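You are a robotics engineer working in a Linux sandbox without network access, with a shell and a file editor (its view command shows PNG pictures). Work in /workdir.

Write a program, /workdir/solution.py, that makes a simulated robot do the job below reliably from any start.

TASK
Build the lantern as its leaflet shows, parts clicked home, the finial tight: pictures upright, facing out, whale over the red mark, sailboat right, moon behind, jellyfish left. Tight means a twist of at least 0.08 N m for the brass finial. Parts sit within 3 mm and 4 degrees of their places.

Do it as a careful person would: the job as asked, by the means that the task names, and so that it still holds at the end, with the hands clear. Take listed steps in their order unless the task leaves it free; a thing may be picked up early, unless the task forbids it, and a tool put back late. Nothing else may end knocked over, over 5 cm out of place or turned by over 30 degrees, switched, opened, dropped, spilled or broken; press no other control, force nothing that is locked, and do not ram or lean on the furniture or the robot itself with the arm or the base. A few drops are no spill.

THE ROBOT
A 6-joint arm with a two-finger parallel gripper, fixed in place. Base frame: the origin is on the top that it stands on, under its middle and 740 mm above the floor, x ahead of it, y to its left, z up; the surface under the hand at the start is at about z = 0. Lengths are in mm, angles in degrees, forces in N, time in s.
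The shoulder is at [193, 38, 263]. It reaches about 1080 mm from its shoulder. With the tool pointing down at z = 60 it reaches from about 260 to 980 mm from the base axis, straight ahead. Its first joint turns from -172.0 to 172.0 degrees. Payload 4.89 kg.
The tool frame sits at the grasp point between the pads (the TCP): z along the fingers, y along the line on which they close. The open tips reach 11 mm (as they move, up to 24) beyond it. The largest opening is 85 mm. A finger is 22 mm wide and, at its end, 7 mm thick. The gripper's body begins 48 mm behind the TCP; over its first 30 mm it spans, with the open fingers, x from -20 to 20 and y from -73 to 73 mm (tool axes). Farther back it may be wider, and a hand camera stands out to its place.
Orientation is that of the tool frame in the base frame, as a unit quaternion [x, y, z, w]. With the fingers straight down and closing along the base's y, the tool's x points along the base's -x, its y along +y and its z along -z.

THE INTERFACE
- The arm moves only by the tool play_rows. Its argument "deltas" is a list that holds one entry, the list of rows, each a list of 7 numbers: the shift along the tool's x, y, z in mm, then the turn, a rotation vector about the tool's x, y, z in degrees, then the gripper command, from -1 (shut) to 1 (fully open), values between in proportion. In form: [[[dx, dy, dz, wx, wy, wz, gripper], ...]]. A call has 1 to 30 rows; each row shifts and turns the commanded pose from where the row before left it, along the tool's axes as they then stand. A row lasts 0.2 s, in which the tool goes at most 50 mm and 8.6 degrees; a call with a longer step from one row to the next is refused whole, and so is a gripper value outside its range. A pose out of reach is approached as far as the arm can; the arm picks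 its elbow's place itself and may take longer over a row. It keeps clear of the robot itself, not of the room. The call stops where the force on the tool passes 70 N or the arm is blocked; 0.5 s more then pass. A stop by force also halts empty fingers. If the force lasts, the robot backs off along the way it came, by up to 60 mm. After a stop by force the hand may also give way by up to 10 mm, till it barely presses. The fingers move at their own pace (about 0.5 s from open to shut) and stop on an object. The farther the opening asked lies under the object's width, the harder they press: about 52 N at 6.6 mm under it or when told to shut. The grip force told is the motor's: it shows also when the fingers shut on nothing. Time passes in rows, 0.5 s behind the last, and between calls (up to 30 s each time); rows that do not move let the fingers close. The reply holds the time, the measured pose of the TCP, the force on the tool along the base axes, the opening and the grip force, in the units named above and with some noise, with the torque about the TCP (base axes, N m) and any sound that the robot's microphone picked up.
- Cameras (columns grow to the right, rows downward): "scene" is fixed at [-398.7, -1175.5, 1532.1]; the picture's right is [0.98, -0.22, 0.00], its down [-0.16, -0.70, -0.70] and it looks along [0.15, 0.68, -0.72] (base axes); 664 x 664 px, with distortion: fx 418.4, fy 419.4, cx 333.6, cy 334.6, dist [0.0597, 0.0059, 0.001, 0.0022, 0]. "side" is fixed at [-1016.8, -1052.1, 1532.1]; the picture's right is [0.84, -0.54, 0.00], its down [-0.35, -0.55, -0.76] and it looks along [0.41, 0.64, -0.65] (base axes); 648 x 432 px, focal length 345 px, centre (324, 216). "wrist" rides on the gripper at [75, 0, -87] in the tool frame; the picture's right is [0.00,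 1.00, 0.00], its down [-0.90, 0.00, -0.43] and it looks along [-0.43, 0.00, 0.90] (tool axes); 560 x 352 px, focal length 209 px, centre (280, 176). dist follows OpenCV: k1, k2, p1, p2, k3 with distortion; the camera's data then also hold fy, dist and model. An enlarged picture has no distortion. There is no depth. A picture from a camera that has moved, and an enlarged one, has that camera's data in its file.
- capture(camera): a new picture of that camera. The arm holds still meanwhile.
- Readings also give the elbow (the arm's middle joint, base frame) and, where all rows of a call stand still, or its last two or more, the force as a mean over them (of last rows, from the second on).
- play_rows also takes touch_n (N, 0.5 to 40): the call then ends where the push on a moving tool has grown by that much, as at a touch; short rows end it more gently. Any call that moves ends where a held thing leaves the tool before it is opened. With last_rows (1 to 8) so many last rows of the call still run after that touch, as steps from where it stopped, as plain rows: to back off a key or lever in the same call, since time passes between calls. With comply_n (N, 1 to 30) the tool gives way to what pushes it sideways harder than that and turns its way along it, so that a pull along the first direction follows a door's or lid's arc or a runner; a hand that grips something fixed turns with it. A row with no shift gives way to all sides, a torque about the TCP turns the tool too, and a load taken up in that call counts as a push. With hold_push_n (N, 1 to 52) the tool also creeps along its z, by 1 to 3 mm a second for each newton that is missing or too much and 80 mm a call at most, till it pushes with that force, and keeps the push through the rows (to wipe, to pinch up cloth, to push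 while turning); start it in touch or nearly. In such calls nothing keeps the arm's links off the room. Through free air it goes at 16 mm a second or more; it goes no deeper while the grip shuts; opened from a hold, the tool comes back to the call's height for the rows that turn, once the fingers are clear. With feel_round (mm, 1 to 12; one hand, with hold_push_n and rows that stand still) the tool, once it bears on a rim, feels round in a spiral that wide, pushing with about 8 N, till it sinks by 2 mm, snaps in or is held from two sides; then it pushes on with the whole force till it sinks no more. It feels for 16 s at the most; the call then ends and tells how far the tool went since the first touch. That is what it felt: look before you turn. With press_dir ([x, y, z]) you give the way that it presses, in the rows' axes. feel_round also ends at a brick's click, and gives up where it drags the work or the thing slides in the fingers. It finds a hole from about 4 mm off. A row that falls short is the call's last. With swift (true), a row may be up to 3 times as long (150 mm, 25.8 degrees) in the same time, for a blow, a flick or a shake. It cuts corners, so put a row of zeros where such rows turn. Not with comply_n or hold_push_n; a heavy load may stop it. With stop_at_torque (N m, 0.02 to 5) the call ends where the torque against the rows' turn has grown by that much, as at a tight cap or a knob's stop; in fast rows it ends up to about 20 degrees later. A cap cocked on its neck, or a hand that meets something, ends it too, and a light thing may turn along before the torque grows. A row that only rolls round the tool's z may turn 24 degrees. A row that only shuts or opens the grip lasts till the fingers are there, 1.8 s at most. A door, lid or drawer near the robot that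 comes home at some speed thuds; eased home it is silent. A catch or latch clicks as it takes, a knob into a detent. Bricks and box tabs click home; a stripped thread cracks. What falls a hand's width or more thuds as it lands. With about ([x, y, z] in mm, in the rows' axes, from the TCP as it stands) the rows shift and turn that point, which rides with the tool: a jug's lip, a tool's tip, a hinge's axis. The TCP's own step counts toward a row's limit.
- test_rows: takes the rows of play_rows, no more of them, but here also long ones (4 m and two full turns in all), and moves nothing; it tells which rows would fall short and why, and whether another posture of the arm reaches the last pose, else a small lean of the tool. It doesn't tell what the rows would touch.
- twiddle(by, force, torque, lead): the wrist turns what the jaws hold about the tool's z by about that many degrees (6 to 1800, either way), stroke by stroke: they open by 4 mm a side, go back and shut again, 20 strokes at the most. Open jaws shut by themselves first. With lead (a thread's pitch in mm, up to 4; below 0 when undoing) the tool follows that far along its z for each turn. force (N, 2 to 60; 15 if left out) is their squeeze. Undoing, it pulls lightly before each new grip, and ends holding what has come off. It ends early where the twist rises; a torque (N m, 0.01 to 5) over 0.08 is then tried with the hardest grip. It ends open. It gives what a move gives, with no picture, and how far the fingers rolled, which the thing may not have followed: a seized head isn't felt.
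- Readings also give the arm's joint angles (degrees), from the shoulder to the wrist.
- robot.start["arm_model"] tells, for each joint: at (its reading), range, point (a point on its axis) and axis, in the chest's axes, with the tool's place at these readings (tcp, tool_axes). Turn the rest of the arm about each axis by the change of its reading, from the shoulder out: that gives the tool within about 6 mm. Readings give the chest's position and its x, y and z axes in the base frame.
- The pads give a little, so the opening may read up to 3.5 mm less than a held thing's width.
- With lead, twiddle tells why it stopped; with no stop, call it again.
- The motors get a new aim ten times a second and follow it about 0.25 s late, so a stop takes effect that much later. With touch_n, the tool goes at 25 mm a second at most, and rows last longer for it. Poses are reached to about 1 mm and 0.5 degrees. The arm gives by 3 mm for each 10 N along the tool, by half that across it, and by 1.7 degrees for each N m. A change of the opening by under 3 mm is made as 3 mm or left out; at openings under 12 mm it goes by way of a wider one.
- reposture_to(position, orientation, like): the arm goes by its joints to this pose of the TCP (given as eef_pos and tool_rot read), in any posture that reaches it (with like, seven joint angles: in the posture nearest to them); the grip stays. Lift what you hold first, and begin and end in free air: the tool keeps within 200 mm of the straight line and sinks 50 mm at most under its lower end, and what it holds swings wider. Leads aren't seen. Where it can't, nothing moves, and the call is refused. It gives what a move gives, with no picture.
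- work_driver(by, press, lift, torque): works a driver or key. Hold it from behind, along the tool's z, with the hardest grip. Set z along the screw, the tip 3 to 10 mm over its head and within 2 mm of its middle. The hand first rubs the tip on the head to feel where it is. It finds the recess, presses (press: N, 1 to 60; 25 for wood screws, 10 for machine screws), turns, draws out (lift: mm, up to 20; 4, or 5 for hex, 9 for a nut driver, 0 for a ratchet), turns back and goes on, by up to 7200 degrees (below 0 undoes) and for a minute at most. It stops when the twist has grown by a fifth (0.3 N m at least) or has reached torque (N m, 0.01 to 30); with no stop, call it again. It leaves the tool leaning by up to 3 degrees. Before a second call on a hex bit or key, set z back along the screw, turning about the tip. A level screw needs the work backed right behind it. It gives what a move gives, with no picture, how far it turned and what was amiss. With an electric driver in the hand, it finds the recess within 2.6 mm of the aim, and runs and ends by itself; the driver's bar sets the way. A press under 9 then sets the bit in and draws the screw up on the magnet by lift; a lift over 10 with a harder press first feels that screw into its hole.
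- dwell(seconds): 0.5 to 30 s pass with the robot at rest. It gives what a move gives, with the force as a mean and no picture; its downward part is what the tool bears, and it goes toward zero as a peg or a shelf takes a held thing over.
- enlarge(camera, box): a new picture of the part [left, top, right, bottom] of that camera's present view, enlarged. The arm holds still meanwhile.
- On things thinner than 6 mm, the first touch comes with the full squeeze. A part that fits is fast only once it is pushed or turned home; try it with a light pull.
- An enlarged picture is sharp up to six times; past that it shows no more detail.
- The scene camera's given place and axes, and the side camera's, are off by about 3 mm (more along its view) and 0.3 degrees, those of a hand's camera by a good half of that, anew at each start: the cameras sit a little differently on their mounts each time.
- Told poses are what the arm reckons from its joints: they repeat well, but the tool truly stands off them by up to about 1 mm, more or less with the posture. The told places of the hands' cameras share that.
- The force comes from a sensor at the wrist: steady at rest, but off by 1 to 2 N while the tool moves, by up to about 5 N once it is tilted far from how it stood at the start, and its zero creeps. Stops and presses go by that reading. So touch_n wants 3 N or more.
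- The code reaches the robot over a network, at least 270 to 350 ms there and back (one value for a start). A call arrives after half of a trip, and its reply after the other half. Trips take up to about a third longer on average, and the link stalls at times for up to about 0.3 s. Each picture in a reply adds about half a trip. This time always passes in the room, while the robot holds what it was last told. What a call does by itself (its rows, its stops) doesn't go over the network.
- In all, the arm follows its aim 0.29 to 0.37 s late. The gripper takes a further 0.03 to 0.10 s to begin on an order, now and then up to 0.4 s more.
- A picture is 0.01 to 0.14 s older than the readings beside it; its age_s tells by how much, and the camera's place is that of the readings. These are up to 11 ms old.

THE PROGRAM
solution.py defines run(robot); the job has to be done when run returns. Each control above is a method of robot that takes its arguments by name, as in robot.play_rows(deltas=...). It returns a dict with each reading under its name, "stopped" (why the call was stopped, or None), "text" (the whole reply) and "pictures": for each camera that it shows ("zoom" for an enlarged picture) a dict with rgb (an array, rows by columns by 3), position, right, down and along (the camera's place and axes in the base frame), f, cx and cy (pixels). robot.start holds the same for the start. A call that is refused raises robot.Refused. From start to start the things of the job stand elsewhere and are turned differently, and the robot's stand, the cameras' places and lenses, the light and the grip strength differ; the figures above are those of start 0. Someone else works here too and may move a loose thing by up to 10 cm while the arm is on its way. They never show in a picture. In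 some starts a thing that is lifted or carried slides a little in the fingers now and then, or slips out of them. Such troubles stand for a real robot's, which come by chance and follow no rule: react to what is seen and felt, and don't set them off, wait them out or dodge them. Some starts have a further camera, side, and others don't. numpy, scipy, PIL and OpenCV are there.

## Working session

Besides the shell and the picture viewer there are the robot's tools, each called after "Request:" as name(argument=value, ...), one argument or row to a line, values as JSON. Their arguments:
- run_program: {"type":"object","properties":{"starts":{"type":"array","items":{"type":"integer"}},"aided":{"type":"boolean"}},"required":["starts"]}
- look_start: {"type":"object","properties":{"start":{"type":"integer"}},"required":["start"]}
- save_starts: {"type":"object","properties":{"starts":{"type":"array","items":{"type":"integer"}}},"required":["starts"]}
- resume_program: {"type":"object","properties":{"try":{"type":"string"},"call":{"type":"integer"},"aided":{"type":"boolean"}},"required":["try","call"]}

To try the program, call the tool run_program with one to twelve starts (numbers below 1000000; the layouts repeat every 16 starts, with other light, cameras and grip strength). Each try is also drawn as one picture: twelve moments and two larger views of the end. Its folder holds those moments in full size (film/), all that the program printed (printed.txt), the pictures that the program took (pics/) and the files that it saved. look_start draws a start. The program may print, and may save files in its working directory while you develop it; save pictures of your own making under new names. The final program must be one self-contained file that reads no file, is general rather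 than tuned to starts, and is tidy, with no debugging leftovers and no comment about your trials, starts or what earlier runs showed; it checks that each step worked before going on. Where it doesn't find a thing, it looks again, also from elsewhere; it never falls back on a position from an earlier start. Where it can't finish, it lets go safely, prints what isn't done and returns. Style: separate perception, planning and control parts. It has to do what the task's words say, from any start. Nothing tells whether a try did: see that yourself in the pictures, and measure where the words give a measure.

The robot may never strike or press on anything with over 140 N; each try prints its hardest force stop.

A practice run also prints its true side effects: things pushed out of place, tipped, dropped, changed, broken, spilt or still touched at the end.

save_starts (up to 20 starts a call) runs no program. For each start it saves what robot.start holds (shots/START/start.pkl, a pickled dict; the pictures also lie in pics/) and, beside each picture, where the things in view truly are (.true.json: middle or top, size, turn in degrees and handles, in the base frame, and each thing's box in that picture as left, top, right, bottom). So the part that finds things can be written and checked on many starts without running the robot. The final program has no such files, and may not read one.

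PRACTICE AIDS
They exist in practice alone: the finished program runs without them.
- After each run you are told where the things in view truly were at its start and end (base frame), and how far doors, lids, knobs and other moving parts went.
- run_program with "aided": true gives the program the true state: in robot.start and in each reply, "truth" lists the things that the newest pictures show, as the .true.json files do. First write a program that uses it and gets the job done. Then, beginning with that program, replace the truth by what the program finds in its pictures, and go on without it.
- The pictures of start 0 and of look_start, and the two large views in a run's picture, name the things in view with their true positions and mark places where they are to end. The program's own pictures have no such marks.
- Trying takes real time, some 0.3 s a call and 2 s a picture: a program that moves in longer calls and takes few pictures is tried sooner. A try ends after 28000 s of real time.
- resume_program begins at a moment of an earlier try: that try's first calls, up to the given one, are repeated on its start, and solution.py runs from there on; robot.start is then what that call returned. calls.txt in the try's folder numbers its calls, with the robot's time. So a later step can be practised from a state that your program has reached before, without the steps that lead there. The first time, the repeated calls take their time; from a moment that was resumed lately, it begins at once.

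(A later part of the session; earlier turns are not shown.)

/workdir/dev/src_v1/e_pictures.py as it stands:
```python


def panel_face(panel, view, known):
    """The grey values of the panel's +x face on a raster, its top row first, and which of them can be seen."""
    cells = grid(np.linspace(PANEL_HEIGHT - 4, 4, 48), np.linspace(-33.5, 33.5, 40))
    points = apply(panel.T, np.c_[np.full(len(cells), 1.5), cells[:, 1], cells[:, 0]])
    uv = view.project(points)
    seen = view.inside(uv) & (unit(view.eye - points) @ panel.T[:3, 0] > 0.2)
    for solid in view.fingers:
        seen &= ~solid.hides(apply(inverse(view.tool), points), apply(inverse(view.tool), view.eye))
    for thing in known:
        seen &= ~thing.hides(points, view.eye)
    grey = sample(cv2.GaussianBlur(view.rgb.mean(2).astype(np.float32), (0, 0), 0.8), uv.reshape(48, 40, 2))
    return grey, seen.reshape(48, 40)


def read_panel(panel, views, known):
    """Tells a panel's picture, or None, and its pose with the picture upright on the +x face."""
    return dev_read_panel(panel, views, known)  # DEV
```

```bash
cd /workdir/dev; cat src/c_perception.py src/d_search.py
```

```text
# ----------------------------------------------------------------------------
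# Perception
# ----------------------------------------------------------------------------

def sample(image, uv):
    """Bilinear lookup at pixel places of shape (rows, columns, 2)."""
    uv = (uv - 0.5).astype(np.float32)
    return cv2.remap(image, uv[..., 0], uv[..., 1], cv2.INTER_LINEAR, borderMode=cv2.BORDER_REPLICATE)


def told_place(picture):
    """The camera's pose as the picture's data tell it."""
    axes = np.array([picture["right"], picture["down"], picture["along"]], float).T
    return pose(picture["position"], Rotation.from_matrix(axes).as_matrix())


class View:
    """A picture, with the tool's pose and opening and the camera's pose in the tool frame."""

    def __init__(self, picture, tool, opening, mount):
        self.rgb = np.ascontiguousarray(picture["rgb"][..., :3])
        self.size = np.array(self.rgb.shape[1::-1])
        self.focal, self.centre = float(picture["f"]), np.array([picture["cx"], picture["cy"]], float)
        self.tool, self.fingers = tool, fingers(round(opening)) + WRIST[:1]
        self.opening, self.told = opening, told_place(picture)  # DEV
        self.set_mount(mount)
        smooth = cv2.GaussianBlur(self.rgb.astype(np.float32), (0, 0), 0.7)
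        self.dx = cv2.Sobel(smooth, cv2.CV_32F, 1, 0, scale=1 / 8)
        self.dy = cv2.Sobel(smooth, cv2.CV_32F, 0, 1, scale=1 / 8)
        grain = float(np.median(np.hypot(self.dx, self.dy)))
        self.faint = 0.4 + 1.8 * grain + 0.004 * cv2.GaussianBlur(smooth.mean(2), (0, 0), 3)

    def set_mount(self, mount):
        camera = self.tool @ mount
        self.eye, self.axes = camera[:3, 3], camera[:3, :3]

    def project(self, points):
        local = (np.asarray(points) - self.eye) @ self.axes
        return self.centre + self.focal * local[..., :2] / np.maximum(local[..., 2:], 1.0)

    def ray(self, uv):
        xy = (np.asarray(uv, float) - self.centre) / self.focal
        return unit(np.concatenate([xy, np.ones_like(xy[..., :1])], -1) @ self.axes.T)

    def at_height(self, uv, z):
        ray = self.ray(uv)
        return self.eye + ray * (z - self.eye[2]) / np.minimum(ray[..., 2:], -1e-3)

    def scale(self, point):
        """Pixels for each mm at that point."""
        return self.focal / max((point - self.eye) @ self.axes[:, 2], 20.0)

    def inside(self, uv, border=2):
        return np.all((uv > border) & (uv < self.size - border), axis=-1)

    def cover(self, solids, T):
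        """The pixels that the solids cover."""
        mask = np.zeros(self.rgb.shape[:2], np.uint8)
        for solid in solids:
            uv = np.clip(self.project(apply(T, solid.corners)), -2e4, 2e4)
            cv2.fillConvexPoly(mask, cv2.convexHull(uv.astype(np.int32)), 1)
        return cv2.dilate(mask, np.ones((5, 5), np.uint8)) > 0

    def visible(self, thing, others=()):
        """Indices of the thing's edge points that this picture can show."""
        shape = thing.shape
        index = np.flatnonzero(shape.facing(apply(inverse(thing.T), self.eye)))
        index = index[self.inside(self.project(apply(thing.T, shape.points[index])))]
        points = apply(thing.T, shape.points[index])
        hidden = thing.hides(points, self.eye)
        for other in others:
            hidden |= other.hides(points, self.eye)
        back = inverse(self.tool)
        for solid in self.fingers:
            hidden |= solid.hides(apply(back, points), apply(back, self.eye))
        return index[~hidden]


def match_edges(thing, view, reach, others):
    """Looks across each visible model edge, up to reach mm, for an edge in the picture.

    Returns the points, how their offsets (in pixels) change as they shift, the offsets
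    and a weight from 0 to 1 for each.
    """
    index = view.visible(thing, others)
    points = apply(thing.T, thing.shape.points[index])
    if not len(index):
        return points, points, np.zeros(0), np.zeros(0)
    uv = view.project(points)
    along = unit(view.project(points + 0.1 * thing.shape.tangents[index] @ thing.T[:3, :3].T) - uv)
    normal = along[:, ::-1] * [1, -1]
    span = max(2.0, reach * view.scale(thing.middle))
    steps = np.linspace(-span - 0.5, span + 0.5, 2 * int(min(2 * span, 40)) + 3)
    line = uv[:, None] + steps[:, None] * normal[:, None]
    dx, dy = (sum(sample(d, line + k * along[:, None]) for k in (-1.5, 0, 1.5)) / 3 for d in (view.dx, view.dy))
    across = np.sqrt(((dx * normal[:, :1, None] + dy * normal[:, 1:, None]) ** 2).mean(2))
    skew = np.sqrt(((dx * along[:, :1, None] + dy * along[:, 1:, None]) ** 2).mean(2))
    strength = across / sample(view.faint, line)
    before, here, after = across[:, :-2], across[:, 1:-1], across[:, 2:]
    peak = (here > before) & (here >= after) & (strength[:, 1:-1] > 1) & (skew[:, 1:-1] < 0.6 * here)
    worth = peak * np.log1p(strength[:, 1:-1]) * np.exp(-0.5 * (steps[1:-1] / (0.7 * span)) ** 2)
    rows, best = np.arange(len(points)), worth.argmax(1)
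    a, b, c = before[rows, best], here[rows, best], after[rows, best]
    offsets = steps[1 + best] + (steps[1] - steps[0]) * np.clip(0.5 * (a - c) / (a - 2 * b + c - 1e-6), -1, 1)
    weights = (worth[rows, best] > 0) * np.minimum(1.0, strength[rows, 1 + best] / 3)
    rates = np.stack([((view.project(points + 0.1 * e) - uv) * normal).sum(1) / 0.1 for e in (X, Y, Z)], 1)
    return points, rates, offsets, weights


def edge_equations(thing, view, reach, others, pivot):
    """Weighted rows that tie a shift (mm) and a turn (degrees) about the pivot to the edges."""
    points, rates, offsets, weights = match_edges(thing, view, reach, others)
    loose = max(0.8, 0.5 * reach * view.scale(thing.middle))
    weights = np.sqrt(weights) / (1 + (offsets / loose) ** 2) / (2 * loose)
    rows = np.c_[rates, np.radians(np.cross(points - pivot, rates))]
    return rows * weights[:, None], offsets * weights


def confirmed_edges(thing, views, others):
    """How many of the model's edge points the pictures confirm, and how many they could show."""
    good = total = 0
    for view in views:
        _, _, offsets, weights = match_edges(thing, view, 0.5, others)
        good += np.sum((weights > 0) & (np.abs(offsets) < max(1.0, 0.45 * view.scale(thing.middle))))
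        total += len(offsets)
    return good, total


def agreement(thing, views, others=()):
    good, total = confirmed_edges(thing, views, others)
    return good / (total + 10.0)


FREE = (10, 10, 10, 15, 15, 15)
LEVEL = (10, 10, 0.3, 0.01, 0.01, 10)
PLACED = (1, 1, 0.3, 0.03, 0.03, 0.7)


def fit_together(things, views, leeway=FREE, reach=3.0, others=(), axes=None, pivot=None):
    """The motion that brings the things, as one body, onto the pictures' edges.

    leeway tells how far they are expected to be shifted along and turned about the axes.
    """
    basis = np.kron(np.eye(2), np.eye(3) if axes is None else axes)
    pivot = things[0].middle if pivot is None else pivot
    prior, state, motion = np.diag(1.0 / np.square(leeway)), np.zeros(6), np.eye(4)
    while True:
        for _ in range(3):
            moved = [thing.moved(motion) for thing in things]
            parts = [edge_equations(thing, view, reach, [*others, *(m for m in moved if m is not thing)],
                                    apply(motion, pivot)) for thing in moved for view in views]
            rows, offsets = np.vstack([p[0] for p in parts]) @ basis, np.hstack([p[1] for p in parts])
            state += np.linalg.solve(rows.T @ rows + prior, rows.T @ offsets - prior @ state)
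            shift, spin = np.split(basis @ state, 2)
            motion = shifted(turned(np.eye(4), turn(spin, np.linalg.norm(spin)), pivot), shift)
        if reach <= 0.6:
            return motion
        reach /= 2


def fit(thing, views, *settings, **named):
    """Refines a pose on the pictures' edges."""
    return thing.moved(fit_together([thing], views, *settings, **named))


def calibrate(base, views, told_mount):
    """Finds the camera's true mount and the base's pose from views with the hand turned differently."""
    leeway = np.array([10, 10, 0.2, 0.01, 0.01, 10, 3, 3, 3, 0.3, 0.3, 0.3])
    prior, state, start = np.diag(leeway ** -2.0), np.zeros(12), base
    for reach in (5, 5, 4, 3, 2, 2, 1, 1, 0.6, 0.6):
        rows, offsets = [], []
        for view in views:
            own, offset = edge_equations(base, view, reach, (), base.middle)
            about_eye = own[:, 3:] + np.radians(np.cross(base.middle - view.eye, own[:, :3]))
            rows.append(np.c_[own, -own[:, :3] @ view.tool[:3, :3], -about_eye @ view.tool[:3, :3]])
            offsets.append(offset)
        rows, offsets = np.vstack(rows), np.hstack(offsets)
        state += np.linalg.solve(rows.T @ rows + prior, rows.T @ offsets - prior @ state)
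        base = Thing(BASE, shifted(turned(start.T, turn(Z, state[5]), start.middle), state[:3]))
        mount = shifted(turned(told_mount, turn(state[9:], np.linalg.norm(state[9:])), told_mount[:3, 3]), state[6:9])
        for view in views:
            view.set_mount(mount)
    return mount, base


FAIR, SURE = 0.42, 0.68     # shares of a model's edges that the pictures have to confirm


def colour_mask(rgb, shape):
    """The pixels in the shape's telling colour, or None if it has none."""
    r, g, b = np.moveaxis(cv2.GaussianBlur(rgb.astype(np.float32), (0, 0), 0.8), 2, 0)
    if shape is ROOF:
        return (g - r > 0.25 * g + 6) & (b - r > 0.15 * b + 4) & (g > 0.85 * b)
    if shape is FINIAL:
        return (r - b > 0.35 * r + 5) & (g > 0.6 * r) & (g < 1.05 * r) & (g - b > 0.27 * g)
    if shape is BASE:
        return (r - g > 0.25 * r + 10) & (b > 0.75 * g)
    return None


def distance_to(mask):
    return cv2.distanceTransform((~mask).astype(np.uint8), cv2.DIST_L2, 3)


class Clues:
    """What a view offers to a search: the edges that no known thing explains, and the colour sought."""

    DIRECTIONS = 12

    def __init__(self, view, shape, known):
        self.view, self.shape = view, shape
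        self.blind = view.cover(view.fingers, view.tool)
        explained = np.zeros(self.blind.shape, np.uint8)
        for thing in known:
            if thing.shape in (PANEL, KEEP_OUT):
                self.blind |= view.cover(thing.shape.solids, thing.T)
            index = view.visible(thing, [other for other in known if other is not thing])
            points, along = apply(thing.T, thing.shape.points[index]), thing.shape.tangents[index] @ thing.T[:3, :3].T
            strokes = np.stack([view.project(points + k * along) for k in (-2.5, 2.5)], 1)
            cv2.polylines(explained, list(strokes.astype(np.int32)), False, 1, 3)
        xx, yy = (view.dx ** 2).mean(2), (view.dy ** 2).mean(2)
        across = 0.5 * np.arctan2(2 * (view.dx * view.dy).mean(2), xx - yy)
        strength = np.minimum(20 * np.sqrt(xx + yy) / view.faint, 3e4)
        edges = cv2.Canny(*((strength * f(across)).astype(np.int16) for f in (np.cos, np.sin)), 22, 44, L2gradient=True)
        edges = (edges > 0) & ~self.blind & (explained == 0)
        step = np.pi / self.DIRECTIONS
        self.to_edge = np.array([distance_to(edges & (np.abs(wrap(across - k * step, np.pi)) < step))
                                 for k in range(self.DIRECTIONS)])
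        colour = colour_mask(view.rgb, shape)
        self.marks = edges if colour is None else colour & ~self.blind
        self.to_colour = None if colour is None else distance_to(self.marks)

    def mismatch(self, R, t, pick, cap):
        """For many poses at once, how badly the picked edge points fit: below zero where they do."""
        view, shape = self.view, self.shape
        turns = np.swapaxes(R, 1, 2)
        points = (shape.points[pick] - shape.middle) @ turns + t[:, None]
        uv = view.project(points)
        along = view.project(points + shape.tangents[pick] @ turns) - uv
        direction = np.round(np.arctan2(along[..., 0], -along[..., 1]) * self.DIRECTIONS / np.pi).astype(int)
        u, v = np.moveaxis(np.clip(uv, 0, view.size - 1).astype(int), 2, 0)
        pixels = cap * view.focal / np.maximum((t - view.eye) @ view.axes[:, 2], 20.0)[:, None]
        cost = np.minimum(self.to_edge[direction % self.DIRECTIONS, v, u] / pixels, 1.0)
        if self.to_colour is not None and shape is not BASE:
            cost = (cost + np.minimum(self.to_colour[v, u] / pixels, 1.0)) / 2
        facing = shape.facing(((view.eye - t)[:, None] @ R)[:, 0] + shape.middle, pick)
        return ((cost - 0.6) * (facing & view.inside(uv) & ~self.blind[v, u])).mean(1)


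def random_turns(rng, count, spread):
    return Rotation.from_rotvec(rng.normal(0, 1, (count, 3)) * spread, degrees=True).as_matrix()


def evolve(shape, clues, R, t, step, rng):
    """Improves many poses (turn and middle) by random steps that shrink, and returns the best distinct ones."""
    def cost(R, t, cap, count):
        pick = np.sort(rng.permutation(len(shape.points))[:count])
        return np.hstack([sum(c.mismatch(R[i:i + 4000], t[i:i + 4000], pick, cap) for c in clues)
                          for i in range(0, len(t), 4000)])

    costs = cost(R, t, 2 * step, 90)
    for keep, shrink in ((300, 1), (200, 0.8), (120, 0.6), (80, 0.5), (50, 0.35), (30, 0.25), (20, 0.18), (12, 0.12),
                         (6, 0)):
        order = np.argsort(costs)
        cells = np.round(np.c_[t / (2 * step), 2.5 * R[:, :, 2]])[order]
        best = order[np.sort(np.unique(cells, axis=0, return_index=True)[1])[:keep]]
        if not shrink:
            return [Thing(shape, pose(t[i] - R[i] @ shape.middle, R[i])) for i in best]
        tries = 40 if keep > 100 else 70
        size = rng.uniform(0, shrink * step, (len(best) * tries, 1))
        size[::tries] = 0
        R = random_turns(rng, len(size), np.degrees(size / max(shape.radius, 25))) @ np.repeat(R[best], tries, 0)
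        t = np.repeat(t[best], tries, 0) + rng.normal(0, 1, (len(size), 3)) * size
        costs = cost(R, t, step * (0.6 + shrink), 90 if keep > 100 else 200)


def poses_around(things, count, shift, spin, rng):
    """Random poses near the things' poses, also turned end for end."""
    which = rng.integers(len(things), size=count)
    flips = np.array([np.eye(3), np.eye(3), turn(Y, 180)])[rng.integers(3, size=count)]
    R = random_turns(rng, count, rng.uniform(0, spin, (count, 1))) @ np.array([p.T[:3, :3] for p in things])[which]
    return R @ flips, np.array([p.middle for p in things])[which] + rng.normal(0, 1, (count, 3)) * shift


def resting_poses(shape, spots, count, relief, rng):
    """Random poses in which the shape lies on the relief, level or askew, with an edge at one of the spots."""
    rests = np.array([turn(Y, tilt) for tilt in shape.rests])[rng.integers(len(shape.rests), size=count)]
    askew = rng.uniform(0, 35, (count, 1)) * (rng.random((count, 1)) < 0.6)
    R = random_turns(rng, count, askew) @ random_turns(rng, count, (0, 0, 360)) @ rests
    edge = shape.points[rng.integers(len(shape.points), size=count)] - shape.middle
    t = spots[rng.integers(len(spots), size=count)] - (R @ edge[..., None])[..., 0]
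    skin = shape.skin[rng.permutation(len(shape.skin))[:60]] - shape.middle
    t[:, 2] += relief.lack(skin @ np.swapaxes(R, 1, 2) + t[:, None], "exact")
    return R, t


def ranked(candidates, views, known, favoured=()):
    """The candidates with their agreement, the best first. The favoured ones need less evidence."""
    rated = []
    for thing in [*candidates, *favoured]:
        good, total = confirmed_edges(thing, views, known)
        rated.append((good - (0.28 if thing in favoured else 0.35) * total, good / (total + 10.0), thing))
    return [entry[1:] for entry in sorted(rated, key=lambda entry: -entry[0])]


def search_table(shape, views, known, jig, likely=(), near=None):
    """Looks for a loose part in the work area: anywhere, near a point, or about the likely poses."""
    rng = np.random.default_rng(len(views))
    clues = [Clues(view, shape, known) for view in views]
    spots = np.vstack([c.view.at_height(np.argwhere(c.marks)[:, ::-1] + 0.5, z) for c in clues for z in (10, 25, 50)])
    local = apply(inverse(jig.T), spots)[:, :2]
    spots = spots[np.all((local > WORK_AREA[0]) & (local < WORK_AREA[1]), axis=1)]
    if near is not None:
        spots = spots[np.linalg.norm(spots[:, :2] - near[:2], axis=1) < 170]
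    if not len(spots):
        return []
    R, t = resting_poses(shape, spots, 50000, Relief(known, jig.middle), rng)
    found = evolve(shape, clues, R, t, 6.0, rng)
    if len(likely):
        found += evolve(shape, clues, *poses_around(likely, 6000, (6, 6, 4), 20, rng), 5.0, rng)[:2]
    return ranked([fit(thing, views, FREE, 3.0, known) for thing in found], views, known)


def search_closely(guess, views, known):
    """Poses all around the guessed one that fit the close views."""
    rng = np.random.default_rng(len(views))
    spin = 120 if guess.shape.fold == ROUND else 15
    clues = [Clues(view, guess.shape, known) for view in views]
    found = evolve(guess.shape, clues, *poses_around([guess], 15000, 5, spin, rng), 2.5, rng)
    return [fit(thing, views, FREE, 1.0, known) for thing in found]


def measure(guess, views, known, relief, places):
    """The agreement and pose of a part near the guess. Poses in one of the places or at rest are favoured."""
    def best(free):
        resting = [fit(thing.at_rest(relief), views, LEVEL, 2.0, known) for thing in free]
        return ranked(free, views, known, placed + resting)[0]

    placed = [fit(place, views, PLACED, 1.2, known) for place in places if place.error(guess)[0] < 15]
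    free = [fit(guess, views, FREE, 2.4, known)]
    score, part = best(free)
    if part not in placed and (score < SURE or tilt_of(part.T) > 8 or guess.shape.fold == ROUND):
        score, part = best(free + search_closely(guess, views, known))
    return score, part


def measure_held(held, view, others):
    """The pose of a held part, which may have slid along the pads or turned between them."""
    axes, pads = view.tool[:3, :3], apply(view.tool, (0, 0, 16))
    kept = fit(held, [view], (0.3, 0.7, 0.3, 0.3, 0.2, 0.3), 1.2, others, axes, pads)
    slid = []
    for dx, dz, spin in [(0, 0, 0), (0, 4, 0), (0, 8, 0), (3, 0, 0), (-3, 0, 0), (0, 0, 4), (0, 0, -4),
                         (0, 3, 9), (0, 3, -9)]:
        start = shifted(turned(kept.T, turn(axes[:, 1], spin), pads), axes @ (dx, 0, dz))
        slid.append(fit(Thing(held.shape, start), [view], (3, 0.5, 3, 0.3, 5, 0.3), 2.4, others, axes, pads))
    return ranked(slid, [view], others, [kept])[0]


def search_base(view):
    """Looks for the base in its jig, starting from each red spot. Returns its agreement and pose."""
    clues = Clues(view, BASE, ())
    count, _, stats, centres = cv2.connectedComponentsWithStats(clues.marks.astype(np.uint8))
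    marks = view.at_height(centres[1:] + 0.5, PLATE_HEIGHT + BASE_HEIGHT)
    marks = [mark for mark, area in zip(marks, stats[1:, cv2.CC_STAT_AREA])
             if 20 < area / view.scale(mark) ** 2 < 900 and 250 < np.hypot(*mark[:2]) < 1000]
    poses = grid(np.arange(0, 360, 3), (-4, 0, 4), (-4, 0, 4))
    R = Rotation.from_rotvec(poses[:, :1] * Z, degrees=True).as_matrix()
    found = [(0.0, None)]
    for mark in marks:
        t = mark + R @ (BASE.middle - RED_MARK) + poses[:, 1:] @ np.eye(2, 3)
        best = clues.mismatch(R, t, slice(None, None, 2), 8.0).argmin()
        base = fit(Thing(BASE, pose(t[best] - R[best] @ BASE.middle, R[best])), [view], LEVEL, 3.0)
        jig = fit(Thing(JIG, base.T), [view], LEVEL, 5.0, [base], pivot=base.middle)
        found.append((min(agreement(base, [view]), 1.5 * agreement(jig, [view], [base])), base))
    return max(found, key=lambda pair: pair[0])
```

```bash
cd /workdir/dev; cat src/e_pictures.py src/f_planning.py
```

```text
PICTURE_NAMES = ("whale", "sailboat", "moon", "jellyfish")
PICTURE_SKETCHES = """
.................... .................... #################### ....................
.................... .................... #################### ....................
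.................... ..........+......... #################### ........+##+........
.................... ..........++........ ######+..########### ......+######+......
....+.+.+........... ..........+#........ #####+..############ .....+########+.....
.....+++............ .........++#+....... ####+...#####+###### .....##########+....
......+...........+. ........+++##....... ####...+############ ....############....
......+.........+##. ........+++##+...... ###+...+############ ....############....
......+.........+#+. .......+++####...... ###+...+############ ....############....
....+#####++....+#+. .......+++####...... ###+....########+### .....+.+.+.+..+.....
...##########...##.. ......+++++###+..... ###+....+########### .....+.+.+.+..+.....
..################.. ......+++++####..... ###+.....########### .....+.+.+.+..+.....
.+##.#############.. .....++++++####+.... ####......+######### ....+..+.+..+.+.....
.+###############+.. .....++++++#####.... ####+..........+#### ....+..+.+..+.+.....
..#############+.... ....+++++++#####+... #####+........+##### ....+..+..+.+..+....
...##########+...... ....+++++++##++++... #######......####### ....+..+..+.+..+....
.....+####++........ .......++++++....... #################### ....+..+..+.+.+.....
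.................... ...##############+.. ##+################# .....+..+.+.+.+.....
.................... ...+#############... #################### .....+..+.+.+.+.....
..+++....+++....+++. ....############+... #################### .....+..+.+.+.+.....
#################### +++++###########++++ #################### .....+.+.+.+..+.....
#################### ++++++++++++++++++++ ###++++++##++++++### .....+.+.+.+..+.....
#################### ++++++++++++++++++++ ++++++++++++++++++++ .....+.+.+.+........
#################### ++++++++++++++++++++ ++++++++++++++++++++ ....................
"""
PICTURES = {name: np.array([[{"#": 0.0, "+": 0.45, ".": 1.0}[c] for c in row.split()[k]]
                            for row in PICTURE_SKETCHES.split("\n") if row])
            for k, name in enumerate(PICTURE_NAMES)}


def panel_face(panel, view, known):
    """The brightness of the panel's +x face on the sketches' raster, and which of its cells can be seen."""
    rows, columns = PICTURES["whale"].shape
    cells = grid(np.linspace(PANEL_HEIGHT - 4, 4, 2 * rows), np.linspace(-33.5, 33.5, 2 * columns))
    points = apply(panel.T, np.c_[np.full(len(cells), 1.5), cells[:, 1], cells[:, 0]])
    uv = view.project(points)
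    seen = view.inside(uv) & (unit(view.eye - points) @ panel.T[:3, 0] > 0.2)
    for solid in view.fingers:
        seen &= ~solid.hides(apply(inverse(view.tool), points), apply(inverse(view.tool), view.eye))
    for thing in known:
        seen &= ~thing.hides(points, view.eye)
    grey = sample(cv2.GaussianBlur(view.rgb.mean(2).astype(np.float32), (0, 0), 0.8), uv.reshape(2 * rows, -1, 2))
    return np.log(grey.reshape(rows, 2, columns, 2).mean((1, 3)) + 5), seen.reshape(rows, 2, columns, 2).all((1, 3))


def likeness(brightness, seen, sketch):
    """The correlation of a face with a sketch, with slow changes of the light taken out of both."""
    def detail(image):
        mean, weight = (cv2.GaussianBlur(a * seen, (0, 0), 3.5) for a in (image.astype(float), 1.0))
        return unit((image - mean / (weight + 1e-9))[seen])
    return float(detail(brightness) @ detail(sketch)) if seen.mean() > 0.3 else 0.0


def read_panel(panel, views, known, expected):
    """Tells a panel's picture and its pose, with the picture upright on the +x face.

    If no picture shows, the name is None and the pose is the one most like the expected one.
    """
    turns = [np.eye(3), turn(X, 180), turn(Y, 180), turn(Z, 180)]
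    options = [Thing(PANEL, panel.T @ turned(np.eye(4), R, PANEL.middle)) for R in turns]
    faces = [(option, panel_face(option, view, known)) for option in options for view in views]
    score, name, best = max(((likeness(*face, sketch), name, option) for option, face in faces
                             for name, sketch in PICTURES.items()), key=lambda entry: entry[0])
    note("read", score, name)  # DEV
    if score > 0.55:
        return name, best
    shown = [max(face[1].mean() for other, face in faces if other is option) > 0.6 for option in options]
    return None, min(zip(shown, options), key=lambda pair: (pair[0], pair[1].error(expected)[1]))[1]


# ----------------------------------------------------------------------------
# Planning
# ----------------------------------------------------------------------------

COLUMN = np.array([60.0, 0.0, 263.0])   # the first joint's axis, at the shoulder's height
WRIST_OFFSET, TOOL_LENGTH = 134.0, 242.0
MAX_LEAN = 68.0         # of the tool, from straight down
STAND_OFF = 45.0        # from where the hand comes in to a grip, along its fingers
LOOSE_HEIGHT = 68.0     # a loose part that has been moved unseen may stand this high


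def pointing_down(yaw):
    """At yaw 0 the camera is on the -x side of the hand."""
    return turn(Z, yaw) @ np.diag([-1.0, 1.0, -1.0])


def lean_of(tool):
    return angle_between(tool[:3, 2], -Z)


def wrist_of(position, along):
    """The wrist's centre, the elbow's axis and the direction of the last link but one."""
    centre = position - TOOL_LENGTH * along
    dx, dy = centre[:2] - COLUMN[:2]
    bearing = np.arctan2(dy, dx) - np.arcsin(min(1.0, WRIST_OFFSET / np.hypot(dx, dy)))
    axis = np.array([-np.sin(bearing), np.cos(bearing), 0.0])
    return centre, axis, unit(np.cross(along, axis))


def roll_of(tool):
    """The angle of the arm's last joint."""
    link = wrist_of(tool[:3, 3], tool[:3, 2])[2]
    return float(np.degrees(np.arctan2(link @ tool[:3, 1], -link @ tool[:3, 0])))


def arm_allows(tool, relief):
    """Whether the joints can take this pose with the wrist's links clear of the things."""
    centre, axis, link = wrist_of(tool[:3, 3], tool[:3, 2])
    joints = np.array([centre - 100 * link - k * axis for k in (-50, 0, 65, 130, 180)])
    belly = (joints[:, None] + grid((-40, 0, 40), (-40, 0, 40), (-60,))).reshape(-1, 3)
    return (abs(roll_of(tool)) < 172 and abs(tool[:3, 2] @ axis) < 0.85 and lean_of(tool) < MAX_LEAN
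            and 145 < np.linalg.norm(centre - 100 * link - WRIST_OFFSET * axis - COLUMN) < 810
            and relief.lack(belly, "wide") < 0)


def line(start, goal, step):
    """Poses along a straight way. The last joint turns evenly, and so never through its stop."""
    lean = rotvec(swing(start[:3, 2], goal[:3, 2]))
    first, last = roll_of(start), roll_of(goal)
    count = max(1, int(np.ceil(np.linalg.norm(goal[:3, 3] - start[:3, 3]) / step)))
    while True:
        poses = [start]
        for share in np.arange(1, count + 1) / count:
            position = start[:3, 3] + share * (goal[:3, 3] - start[:3, 3])
            along = turn(lean, share * np.linalg.norm(lean)) @ start[:3, 2]
            x = -turn(along, first + share * (last - first)) @ wrist_of(position, along)[2]
            poses.append(pose(position, np.c_[x, np.cross(along, x), along]))
        largest = max(np.linalg.norm(rotvec(a[:3, :3].T @ b[:3, :3])) for a, b in zip(poses, poses[1:]))
        if largest < 8.3:
            return poses[1:]
        count = int(count * largest / 8.3) + 1


WRIST_SKIN = np.vstack([solid.skin(14.0) for solid in WRIST])


@functools.lru_cache(maxsize=None)
def finger_skin(opening):
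    return np.vstack([solid.skin(3.0) for solid in fingers(opening)[:4]] + [s.skin(6.0) for s in fingers(opening)[4:]])


def headroom_lacking(tool, relief, opening, load=None, floor=0.0):
    """How far the hand with its load has to rise to be well clear of everything, and of a floor."""
    points = [WRIST_SKIN, finger_skin(round(opening))]
    if load is not None:
        points.append(apply(load.T, load.shape.skin))
    points = apply(tool, np.vstack(points))
    return max(relief.lack(points, "wide"), floor - points[:, 2].min()) + 12.0


def route(start, goal, relief, openings, load=None):
    """Corners of a way: up as far as the things in between call for, across, and down."""
    def at_height(tool, z):
        return shifted(tool, (z - tool[2, 3]) * Z)

    floor = LOOSE_HEIGHT if np.linalg.norm((goal - start)[:2, 3]) > 60 else 0.0
    level = max(headroom_lacking(tool, relief, opening, load, floor) for opening in set(openings)
                for tool in [at_height(start, 0)] + line(at_height(start, 0), at_height(goal, 0), 12.0))
    return [at_height(start, max(level, start[2, 3])), at_height(goal, max(level, goal[2, 3])), goal]


def viewpoint(target, distance, yaw, aside=0.0, ahead=12.0):
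    """The tool pose from which the camera sees the target ahead of its nadir and to its side."""
    R = pointing_down(yaw)
    sight = unit([-np.tan(np.radians(ahead)), np.tan(np.radians(aside)), 1.0])
    return pose(target - R @ (CAMERA + distance * sight), R)


def easy_yaw(point, yaw, period):
    """Of the yaws that differ by the period, the one that suits the wrist and keeps the camera off the leaflet."""
    def effort(option):
        roll = roll_of(pose(point, pointing_down(option)))
        return abs(roll + 50) + 1000 * (abs(roll) > 160)
    return min(yaw + np.arange(0, 360, period), key=effort)


def stereo_views(things, obstacles, relief, yaws):
    """Two tool poses from which the camera sees much of the things, from different sides.

    The first of the yaws is kept unless another one gives a much better sight.
    """
    corners = np.vstack([apply(thing.T, thing.shape.corners) for thing in things])
    target, radius = (corners.min(0) + corners.max(0)) / 2, np.linalg.norm(np.ptp(corners, axis=0)) / 2
    points = apply(things[0].T, things[0].shape.skin[::len(things[0].shape.skin) // 60 + 1])
    pairs = []
    for yaw in yaws:
        options = []
        for aside in (-27, 27, -14, 14, 0, -38, 38):
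            distance = max(170, 115 + 1.5 * radius)
            while headroom_lacking(viewpoint(target, distance, yaw, aside), relief, 85) > 0:
                distance += 10
            tool = viewpoint(target, distance, yaw, aside)
            hidden = np.any([thing.hides(points, apply(tool, CAMERA)) for thing in obstacles], axis=0)
            if abs(roll_of(tool)) < 173:
                options.append((hidden.mean() + distance / 1500, aside, tool))
        pairs += [(a[0] + b[0] + abs(abs(a[1] - b[1]) - 54) / 300 + abs(a[1] + b[1]) / 1000 + 0.3 * (yaw != yaws[0]),
                   [a[2], b[2]]) for a, b in itertools.combinations(options, 2) if abs(a[1] - b[1]) > 20]
    return [pair for _, pair in sorted(pairs, key=lambda entry: entry[0])]


class Pinch:
    """Two opposite faces of a part that the pads can take.

    centre lies between them, axis is their normal and face their half width and height.
    The tips may reach as far as depth beyond the centre.
    """

    def __init__(self, centre, axis, width, face, depth, final=True):
        self.centre, self.axis, self.width, self.depth, self.final = np.array(centre), axis, width, depth, final
        spread = grid(np.linspace(-face[0], face[0], 5), np.arange(-face[1], face[1] + 0.1))
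        self.face = self.centre + spread[:, :1] * np.cross(Z, axis) + spread[:, 1:] * Z
        self.cell = 2 * face[0] / 5

    def grip(self, lean, depth):
        """The tool's pose in the part's frame. At a lean of 0 the fingers come from the part's top."""
        along = turn(self.axis, lean) @ -Z
        return pose(self.centre + (depth - tip_depth(self.width)) * along,
                    np.c_[np.cross(self.axis, along), self.axis, along])

    def area(self, grip):
        """How much of a face the pad covers."""
        x, _, z = apply(inverse(grip), self.face).T
        tip = tip_depth(self.width)
        return self.cell * np.sum((np.abs(x) < 11) & (z < tip) & (z > tip - 36))


def directions(count):
    return [turn(Z, 360 * k / count) @ X for k in range(count)]


PINCHES = {
    PUCK: [Pinch((0, 0, 10), axis, 42, (2, 9), -0.6) for axis in directions(ROUND)]
    + [Pinch((0, 0, 10), axis, 42, (2, 9), 9, False) for axis in directions(ROUND)],
    POST: [Pinch((0, 0, 82), axis, 14, (7, 14), 10) for axis in directions(4)]
    + [Pinch((0, 0, z), axis, 14, (7, 20), 10, False) for axis in directions(4) for z in (55, 30)],
    PANEL: [Pinch((0, 0, 75), axis, 3, (20, 13), 10) for axis in (X, -X)]
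    + [Pinch((0, 0, z), axis, PANEL_WIDTH, (1.5, 26), 10, False) for axis in (Y, -Y) for z in (60, 30)],
    FRAME: [Pinch((x, y, 4.5), sign * unit((x, y, 0)), FRAME_BAR, (20, 4.5), 9)
            for x, y in sides(54 - FRAME_BAR / 2) for sign in (1, -1)],
    ROOF: [Pinch((0, 0, 44), axis, 26, (13, 7), 5.5) for axis in directions(4)],
    FINIAL: [Pinch((0, 0, 10), axis, 22, (2, 4.5), 7) for axis in directions(ROUND)],
}
LEAST_AREA = {PUCK: 20, POST: 70, PANEL: 3, FRAME: 110, ROOF: 180, FINIAL: 18}


class Transfer:
    """A way to take a part and put it somewhere: the grip, and the openings before and after."""

    def __init__(self, part, target, grip, width, opening, release):
        self.part, self.target, self.grip = part, target, grip
        self.width, self.opening, self.release = width, opening, release

    @property
    def pick(self):
        return self.part.T @ self.grip

    @property
    def place(self):
        return self.target @ self.grip


def stood_off(tool, distance=STAND_OFF):
    return tool @ pose((0, 0, -distance))


def widest_opening(tool, width, gaps, relief):
    """The widest opening with which the hand can come to this pose, or None."""
    for gap in gaps:
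        opening = min(85, round(width + gap))
        if all(relief.lack(apply(stood_off(tool, back), finger_skin(opening))) < 0.2
               and relief.lack(apply(stood_off(tool, back), WRIST_SKIN), "wide") < -2 for back in (0, 15, 30, 45)):
            return opening
    return None


def plan_grip(part, target, pinch, lean, relief):
    """The deepest grip of this kind that is clear at both ends, or None."""
    grip = pinch.grip(lean, pinch.depth)
    if not all(arm_allows(T @ grip, relief) for T in (part.T, target)):
        return None
    spare = 0.2 if part.shape is PANEL else 0.8
    tips = np.vstack([finger_skin(min(85, round(pinch.width + gap))) for gap in (0, 8)])
    tips = tips[tips[:, 2] > tip_depth(pinch.width) - 25]
    for _ in range(4):
        lack = max((relief.lack(apply(T @ grip, tips)) + spare) / -(T @ grip)[2, 2] for T in (part.T, target))
        if lack < 0.1:
            break
        grip = stood_off(grip, lack)
    own = apply(inverse(grip), part.shape.skin)
    if (lack > 0.1 or pinch.area(grip) < LEAST_AREA[part.shape]
            or any(solid.distance(own).min() < 1 for solid in fingers(round(pinch.width))[4:] + WRIST)):
        return None
    opening = widest_opening(part.T @ grip, pinch.width, (18, 13, 8), relief)
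    release = opening and widest_opening(target @ grip, pinch.width, (13, 8), relief)
    return release and Transfer(part, target, grip, pinch.width, opening, release)


def plan_transfers(part, targets, relief, final):
    """Yields workable transfers to any of the targets, the easiest first.

    A final one puts the part into the lantern, and so takes it squarely from its top.
    """
    part, options = part.levelled(), []
    for pinch in PINCHES[part.shape]:
        if (final and not pinch.final) or abs((part.T[:3, :3] @ pinch.axis)[2]) > 0.62:
            continue
        for lean in [0] if final else range(-180, 180, 12):
            grip = pinch.grip(lean, pinch.depth)
            pick = part.T @ grip
            if lean_of(pick) > MAX_LEAN:
                continue
            effort = lean_of(pick) ** 2 / 40 + 150 * abs(pick[2, 1]) + 0.1 * abs(roll_of(pick) + 50)
            effort += 0.5 * abs(pinch.centre[2] - PINCHES[part.shape][0].centre[2])
            for rank, target in enumerate(targets):
                place = target @ grip
                if place[2, 2] < -np.cos(np.radians(MAX_LEAN)) and abs(place[2, 1]) < 0.1:
                    spin = np.degrees(np.arccos(np.clip(pick[:3, 1] @ place[:3, 1], -1, 1)))
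                    way = np.linalg.norm(pick[:3, 3] - place[:3, 3])
                    options.append((effort + lean_of(place) ** 2 / 40 + 0.15 * spin + 0.03 * way, rank, pinch, lean))
    options.sort(key=lambda option: option[0])
    for _, rank, pinch, lean in options[:4000]:
        transfer = plan_grip(part, targets[rank], pinch, lean, relief)
        if transfer:
            yield transfer


def free_spots(shape, relief, jig, near, count=3):
    """Level places with room for the part and the fingers, near a point and apart from each other."""
    size = 2 * int(max(0.85 * shape.radius + 6, 24)) + 1
    kernel = np.ones((size, size), np.uint8)
    high, low = cv2.dilate(relief.exact, kernel), cv2.erode(relief.exact, kernel)
    crowd = cv2.dilate(relief.exact, np.ones((size + 70, size + 70), np.uint8))
    spots = apply(jig.T, grid(np.arange(-140, 141, 10), np.arange(-390, 281, 10), [0]))
    x, y = np.round(spots[:, :2] - relief.origin).astype(int).T
    spots[:, 2] = high[x, y]
    effort = np.linalg.norm(spots - near, axis=1) + 2 * crowd[x, y]
    usable = (high[x, y] - low[x, y] < 0.5) & (high[x, y] < jig.T[2, 3] + 1)
    chosen = []
    for spot in spots[usable][np.argsort(effort[usable])]:
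        if len(chosen) < count and all(np.linalg.norm(spot - other) > 70 for other in chosen):
            chosen.append(spot)
    return chosen


def resting_at(shape, spot, tilt):
    """Poses in which the shape rests at the spot with that tilt, turned all ways."""
    poses = []
    for yaw in range(0, 360, 30):
        R = turn(Z, yaw) @ turn(Y, tilt)
        below = (shape.corners @ R.T)[:, 2].min()
        poses.append(pose(spot - (R @ shape.middle) * (1, 1, 0) - below * Z, R))
    return poses
```

```bash
cd /workdir/dev; cat src/g_control.py; cat shim.py off.py build.py
```

```text
# ----------------------------------------------------------------------------
# Control
# ----------------------------------------------------------------------------

class Hand:
    """Moves, grips and looks. It keeps track of the pose that the arm has been told: its aim."""

    def __init__(self, robot):
        self.robot = robot
        self.order = 85.0           # the opening asked of the fingers
        self.load = None            # the held part, in the tool frame
        self.width = 0.0            # its width between the pads
        self.clicks = 0
        self.read(robot.start)
        picture = robot.start["pictures"]["wrist"]
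        self.told_mount = self.mount = inverse(self.pose) @ told_place(picture)
        self.lens = View(picture, self.pose, self.opening, self.mount)

    def read(self, reply, aim=None):
        self.pose = pose(reply["eef_pos"], Rotation.from_quat(reply["tool_rot"]).as_matrix())
        self.force, self.opening = np.array(reply["ft_force"], float), reply["opening"]
        self.stopped = reply["stopped"] or ("out of reach" if "out of reach" in reply["text"] else "")
        self.aim = self.pose if aim is None or self.stopped else aim
        self.clicks += bool(re.search(r"heard:.*(snap|click)", reply["text"]))
        note_reply(self, reply)  # DEV
        if self.load is not None and ("left the tool" in self.stopped or self.opening < 0.5 * self.width):
            place, self.load = self.load.moved(self.pose), None
            raise Dropped(place)

    def rows(self, poses):
        steps = [inverse(a) @ b for a, b in zip([self.aim] + poses, poses)]
        order = np.clip(self.order / 42.5 - 1, -1, 1)
        return [[float(v) for v in (*step[:3, 3], *rotvec(step[:3, :3]), order)] for step in steps]

    def play(self, poses, **options):
        """Runs through the poses. Returns whether the arm was stopped on its way."""
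        for first in range(0, len(poses), 30):
            part = poses[first:first + 30]
            self.read(self.robot.play_rows(deltas=[self.rows(part)], **options), part[-1])
            if self.stopped:
                return True
        return False

    def can_reach(self, corners):
        """Asks the robot whether the straight ways through these poses are in reach."""
        legs = [line(a, b, 50.0) for a, b in zip([self.aim] + corners, corners) if np.abs(a - b).max() > 0.003]
        stride = next(n for n in itertools.count(1) if sum(-(-len(leg) // n) for leg in legs) <= 30)
        rows = self.rows([tool for leg in legs for tool in leg[::-stride][::-1]])
        try:
            return not rows or "would fall short" not in self.robot.test_rows(deltas=[rows])["text"]
        except self.robot.Refused:
            return False

    def move(self, *corners, step=None):
        """A move through free air that ends at rest."""
        step, poses = step or (40.0 if self.load is None else 22.0), []
        for start, goal in zip((self.aim,) + corners, corners):
            if np.abs(start - goal).max() > 0.002:
                way = [start] + line(start, goal, step)
                poses += way[1:-1] + line(way[-2], goal, 0.4 * step) + [goal]
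        poses += [corners[-1]] * (2 if len(poses) > 3 else 1)
        if self.play(poses):
            raise Trouble("a move fell short: " + self.stopped)
        error = self.pose[:3, 3] - self.aim[:3, 3]
        if np.linalg.norm(error) > 2.5 or angle_between(self.pose[:3, 0], self.aim[:3, 0]) > 1:
            self.aim = self.pose
        else:
            self.aim = shifted(self.aim, 0.4 * error)

    def settle(self, goal, point=(0, 0, 0)):
        """Goes to a pose nearby, and corrects a point of the tool that stays too far off sideways."""
        self.move(goal, step=10.0)
        for _ in range(3):
            error = apply(goal, point) - apply(self.pose, point)
            if np.linalg.norm(error[:2]) < 0.55:
                break
            self.move(shifted(self.aim, 0.8 * error))

    def feel(self, by, force, step):
        """Shifts the tool until it meets something. Returns how far it stayed short."""
        goal = self.pose[:3, 3] + by
        count = int(np.ceil(np.linalg.norm(by) / step))
        self.play([shifted(self.aim, by * k / count) for k in range(1, count + 1)], touch_n=force)
        return float((goal - self.pose[:3, 3]) @ unit(by))

    def nudge(self, by):
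        self.play([shifted(self.aim, by)])

    def press(self, way, limit, zero, steps=18):
        """Pushes along the way, giving way sideways, until a click or the limit. Returns whether it clicked."""
        clicks, inward = self.clicks, unit((COLUMN - self.pose[:3, 3]) * (1, 1, 0))
        for _ in range(steps):
            force = self.force - zero
            push = -force @ way
            if self.clicks > clicks or push > limit or self.stopped and push > limit - 15 > 0:
                break
            depth = np.clip(0.3 * (limit + 2 - push), 1.0, 3.0)
            self.nudge(depth * way + 0.12 * (force + push * way) + 0.15 * depth * inward * (push > 5))
        self.relax(zero)
        return self.clicks > clicks

    def relax(self, zero):
        """Gives way until the tool hardly bears on anything."""
        for _ in range(5):
            force = self.pose[:3, :3].T @ (self.force - zero)
            if np.linalg.norm(force) < 4:
                break
            self.nudge(self.pose[:3, :3] @ (force * (0.13, 0.13, 0.27)))

    def grip(self, opening):
        self.order = opening
        self.play([self.aim])

    def let_go(self, opening):
        self.load = None
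        self.grip(opening)

    def twiddle(self, by, torque, lead):
        """Turns what stands between the fingers. Returns by how much."""
        reply = self.robot.twiddle(by=by, force=15, torque=torque, lead=lead)
        self.read(reply)
        return reply.get("fingers rolled", 0.0)

    def look(self, points=None):
        """A picture of the hand camera, enlarged around the points if any are given."""
        if points is None:
            reply = self.robot.capture(camera="wrist")
            picture = reply["pictures"]["wrist"]
        else:
            full = self.lens.size
            uv = np.clip(self.lens.project(apply(self.lens.tool @ inverse(self.pose), points)), 0, full)
            size = full * np.clip(np.max(np.ptp(uv, axis=0) / full), 0.17, 1.0)
            corner = np.clip((uv.min(0) + uv.max(0) - size) / 2, 0, full - size)
            reply = self.robot.enlarge(camera="wrist", box=[int(round(v)) for v in (*corner, *(corner + size))])
            picture = reply["pictures"]["zoom"]
        note_picture(self, reply, picture)  # DEV
        self.pose = pose(self.pose[:3, 3], told_place(picture)[:3, :3] @ self.told_mount[:3, :3].T)
        return View(picture, self.pose, self.opening, self.mount)


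# ---- development shim (not part of the final program)
import pickle as _pickle, time as _time
_LOG = None; _HAND = None; _N = [0]; _TRUTH = {}
def _fmt(x):
    if isinstance(x, Thing): return f'[{x.middle[0]:.1f} {x.middle[1]:.1f} {x.middle[2]:.1f} y{yaw_of(x.T):.1f} t{tilt_of(x.T):.1f}]'
    if isinstance(x, np.ndarray) and x.shape == (4, 4): return f'<{x[0,3]:.1f} {x[1,3]:.1f} {x[2,3]:.1f} lean{lean_of(x):.0f} roll{roll_of(x):.0f}>'
    if isinstance(x, np.ndarray): return '(' + ' '.join(f'{v:.2f}' for v in x.ravel()) + ')'
    if isinstance(x, (float, np.floating)): return f'{x:.2f}'
    return str(x)
def note(*a):
    global _LOG
    if _LOG is None: _LOG = open('log.txt', 'w')
    print(*[_fmt(x) for x in a], file=_LOG, flush=True)
def note_reply(hand, r):
    global _HAND
    _HAND = hand
    skip = ('clock', 'eef_pos', 'tool_rot', 'ft_force', 'torque:', 'opening', 'gripper_force', 'joint', 'elbow', 'chest', 'truth', 'mean force', 'stopped in row')
    extra = [l[:150] for l in r['text'].split('\n') if l and not l.startswith(skip) and not r.get('pictures')]
    _TRUTH['now'] = r.get('truth') or _TRUTH.get('now') or []
    note('      .', r['clock'], hand.pose, hand.pose[:3, 3] - hand.aim[:3, 3], 'F', r['ft_force'], 'T', r['torque'], 'o', r['opening'], (r['stopped'] or '')[:60], 'PIC' if r.get('pictures') else '', *extra)
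def note_picture(hand, r, pic):
    note('      .  pic', told_place(pic)[:3, 3] - apply(hand.pose, hand.told_mount[:3, 3]))
    _TRUTH['now'] = r.get('truth') or _TRUTH.get('now') or []
def _near(thing):
    ts = [t for t in _TRUTH.get('now', []) if 'jig' not in t['name'] and 'leaflet' not in t['name']]
    key = {PUCK: 'puck', POST: 'post', PANEL: 'panel', FRAME: 'frame', ROOF: 'roof', FINIAL: 'finial', BASE: 'base'}.get(thing.shape, '?')
    ts = [t for t in ts if key in t['name']]
    return min(ts, key=lambda t: np.linalg.norm(thing.middle - t['centre'])) if ts else None
_NAMES = {v: k for k, v in list(globals().items()) if isinstance(v, Shape)}
def keep(tag, views, thing=None, known=()):
    _N[0] += 1
    t = thing and _near(thing)
    if t: note('   truth', t['name'], t['centre'], t['yaw'], t['tilt'], '#', _N[0])
    data = dict(views=[dict(png=cv2.imencode('.png', v.rgb)[1], f=v.focal, c=v.centre, told=v.told, tool=v.tool, opening=v.opening) for v in views],
                mount=_HAND.mount, new=True, thing=thing and (_NAMES[thing.shape], thing.T), known=[(_NAMES[k.shape], k.T) for k in known], truth=_TRUTH.get('now'))
    with open(f'k{_N[0]:03d}_{tag.replace(" ", "_")}.pkl', 'wb') as f: _pickle.dump(data, f)
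def dev_truth(hand, pat):
    r = hand.robot.capture(camera='scene')
    for t in r.get('truth', []):
        if pat in t['name']: note('   truth', t['name'], t['centre'], t['yaw'], t['tilt'], t['foot_top_z'])
import glob,pickle,sys,time
src=''.join(open(f).read() for f in sorted(glob.glob('/workdir/dev/src/[a-z]_*.py')))
exec(compile(src,'SRC','exec'))
open('/tmp/SRC.py','w').write(src)
def load(f): return pickle.load(open(f,'rb'))
def oldview(f,mount=np.eye(4),opening=85):
    p=load(f); T=pose(p['eef'],Rotation.from_quat(p['rot']).as_matrix()); v=View(p,T,opening,mount@inverse(T)@told_place(p)); v.truth=p.get('truth'); return v
def draw(view,things,others=(),sc=2,gamma=.8,crop=None):
    im=cv2.resize((255*(view.rgb[...,::-1]/255.)**gamma).astype(np.uint8),None,fx=sc,fy=sc,interpolation=cv2.INTER_CUBIC)
    for th in things:
        pts,_,off,w=match_edges(th,view,.5,[o for o in others if o is not th])
        for q,o,ww in zip(view.project(pts),off,w):
            ok=ww>0 and abs(o)<max(1,.45*view.scale(th.middle))
            cv2.circle(im,(int(q[0]*sc*8-4),int(q[1]*sc*8-4)),8,(0,255,0) if ok else (0,0,255),-1,cv2.LINE_AA,3)
    if crop:
        u,v=view.project(things[0].middle)*sc; u=int(np.clip(u-crop/2,0,im.shape[1]-crop)); v=int(np.clip(v-crop/2,0,im.shape[0]-crop)); im=im[v:v+crop,u:u+crop]
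    return im
def sheet(ims,cols,out='/tmp/m.png'):
    h=max(i.shape[0] for i in ims); w=max(i.shape[1] for i in ims); M=np.zeros(((len(ims)+cols-1)//cols*h,cols*w,3),np.uint8)
    for k,i in enumerate(ims): M[k//cols*h:k//cols*h+i.shape[0],k%cols*w:k%cols*w+i.shape[1]]=i
    cv2.imwrite(out,M)
def desc(th): return f'{np.round(th.middle,2)} yaw {yaw_of(th.T):.2f} tilt {tilt_of(th.T):.2f}'
def note(*a): pass
def kload(f):
    d=load(f); vs=[]
    for v in d['views']:
        T=v['told']; vs.append(View(dict(rgb=cv2.imdecode(v['png'],1),f=v['f'],cx=v['c'][0],cy=v['c'][1],position=T[:3,3],right=T[:3,0],down=T[:3,1],along=T[:3,2]),v['tool'],v['opening'],d['mount'] if d.get('new') else d['mount']@inverse(v['tool'])@T))
    mk=lambda x: x and Thing(globals()[x[0]],x[1])
    return vs,mk(d['thing']),[mk(k) for k in d['known']],d['truth']
def nominal():
    T=upright([235,-490,9]); P={'base':Thing(BASE,T),'top frame':Thing(FRAME,T@pose(FRAME_REST))}
    for k,h in enumerate(POST_HOLES): P[f'post {k+1}']=Thing(POST,T@pose(h))
    for n,h in zip(('whale','jellyfish','moon','sailboat'),PANEL_SLOTS): P[n+' panel']=Thing(PANEL,T@upright(h,180))
    return Thing(JIG,T),P
def tdesc(x): return f'<{x[0,3]:.1f} {x[1,3]:.1f} {x[2,3]:.1f} lean{lean_of(x):.0f} roll{roll_of(x):.0f} cam{x[2,0]:+.1f}>'
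import json
def layout_truth(s):
    out={}
    for f in sorted(glob.glob(f'/workdir/shots/{s%16}/pics/*.true.json')):
        for t in json.load(open(f))['things']: out.setdefault(t['name'],t)
    return out
import glob,sys,re
src=''.join(open(f).read() for f in sorted(glob.glob('/workdir/dev/src/[a-z]_*.py')))
mode=sys.argv[1]
if mode=='final':
    src=''.join(l for l in src.splitlines(True) if not l.rstrip().endswith('# DEV'))
else:
    src+=open('/workdir/dev/shim.py').read()
    for extra in sys.argv[2:]: src+='\n'+open(extra).read()
compile(src,'solution.py','exec')
open('/workdir/solution.py','w').write(src)
print(mode,len(src.splitlines()),'lines')
```

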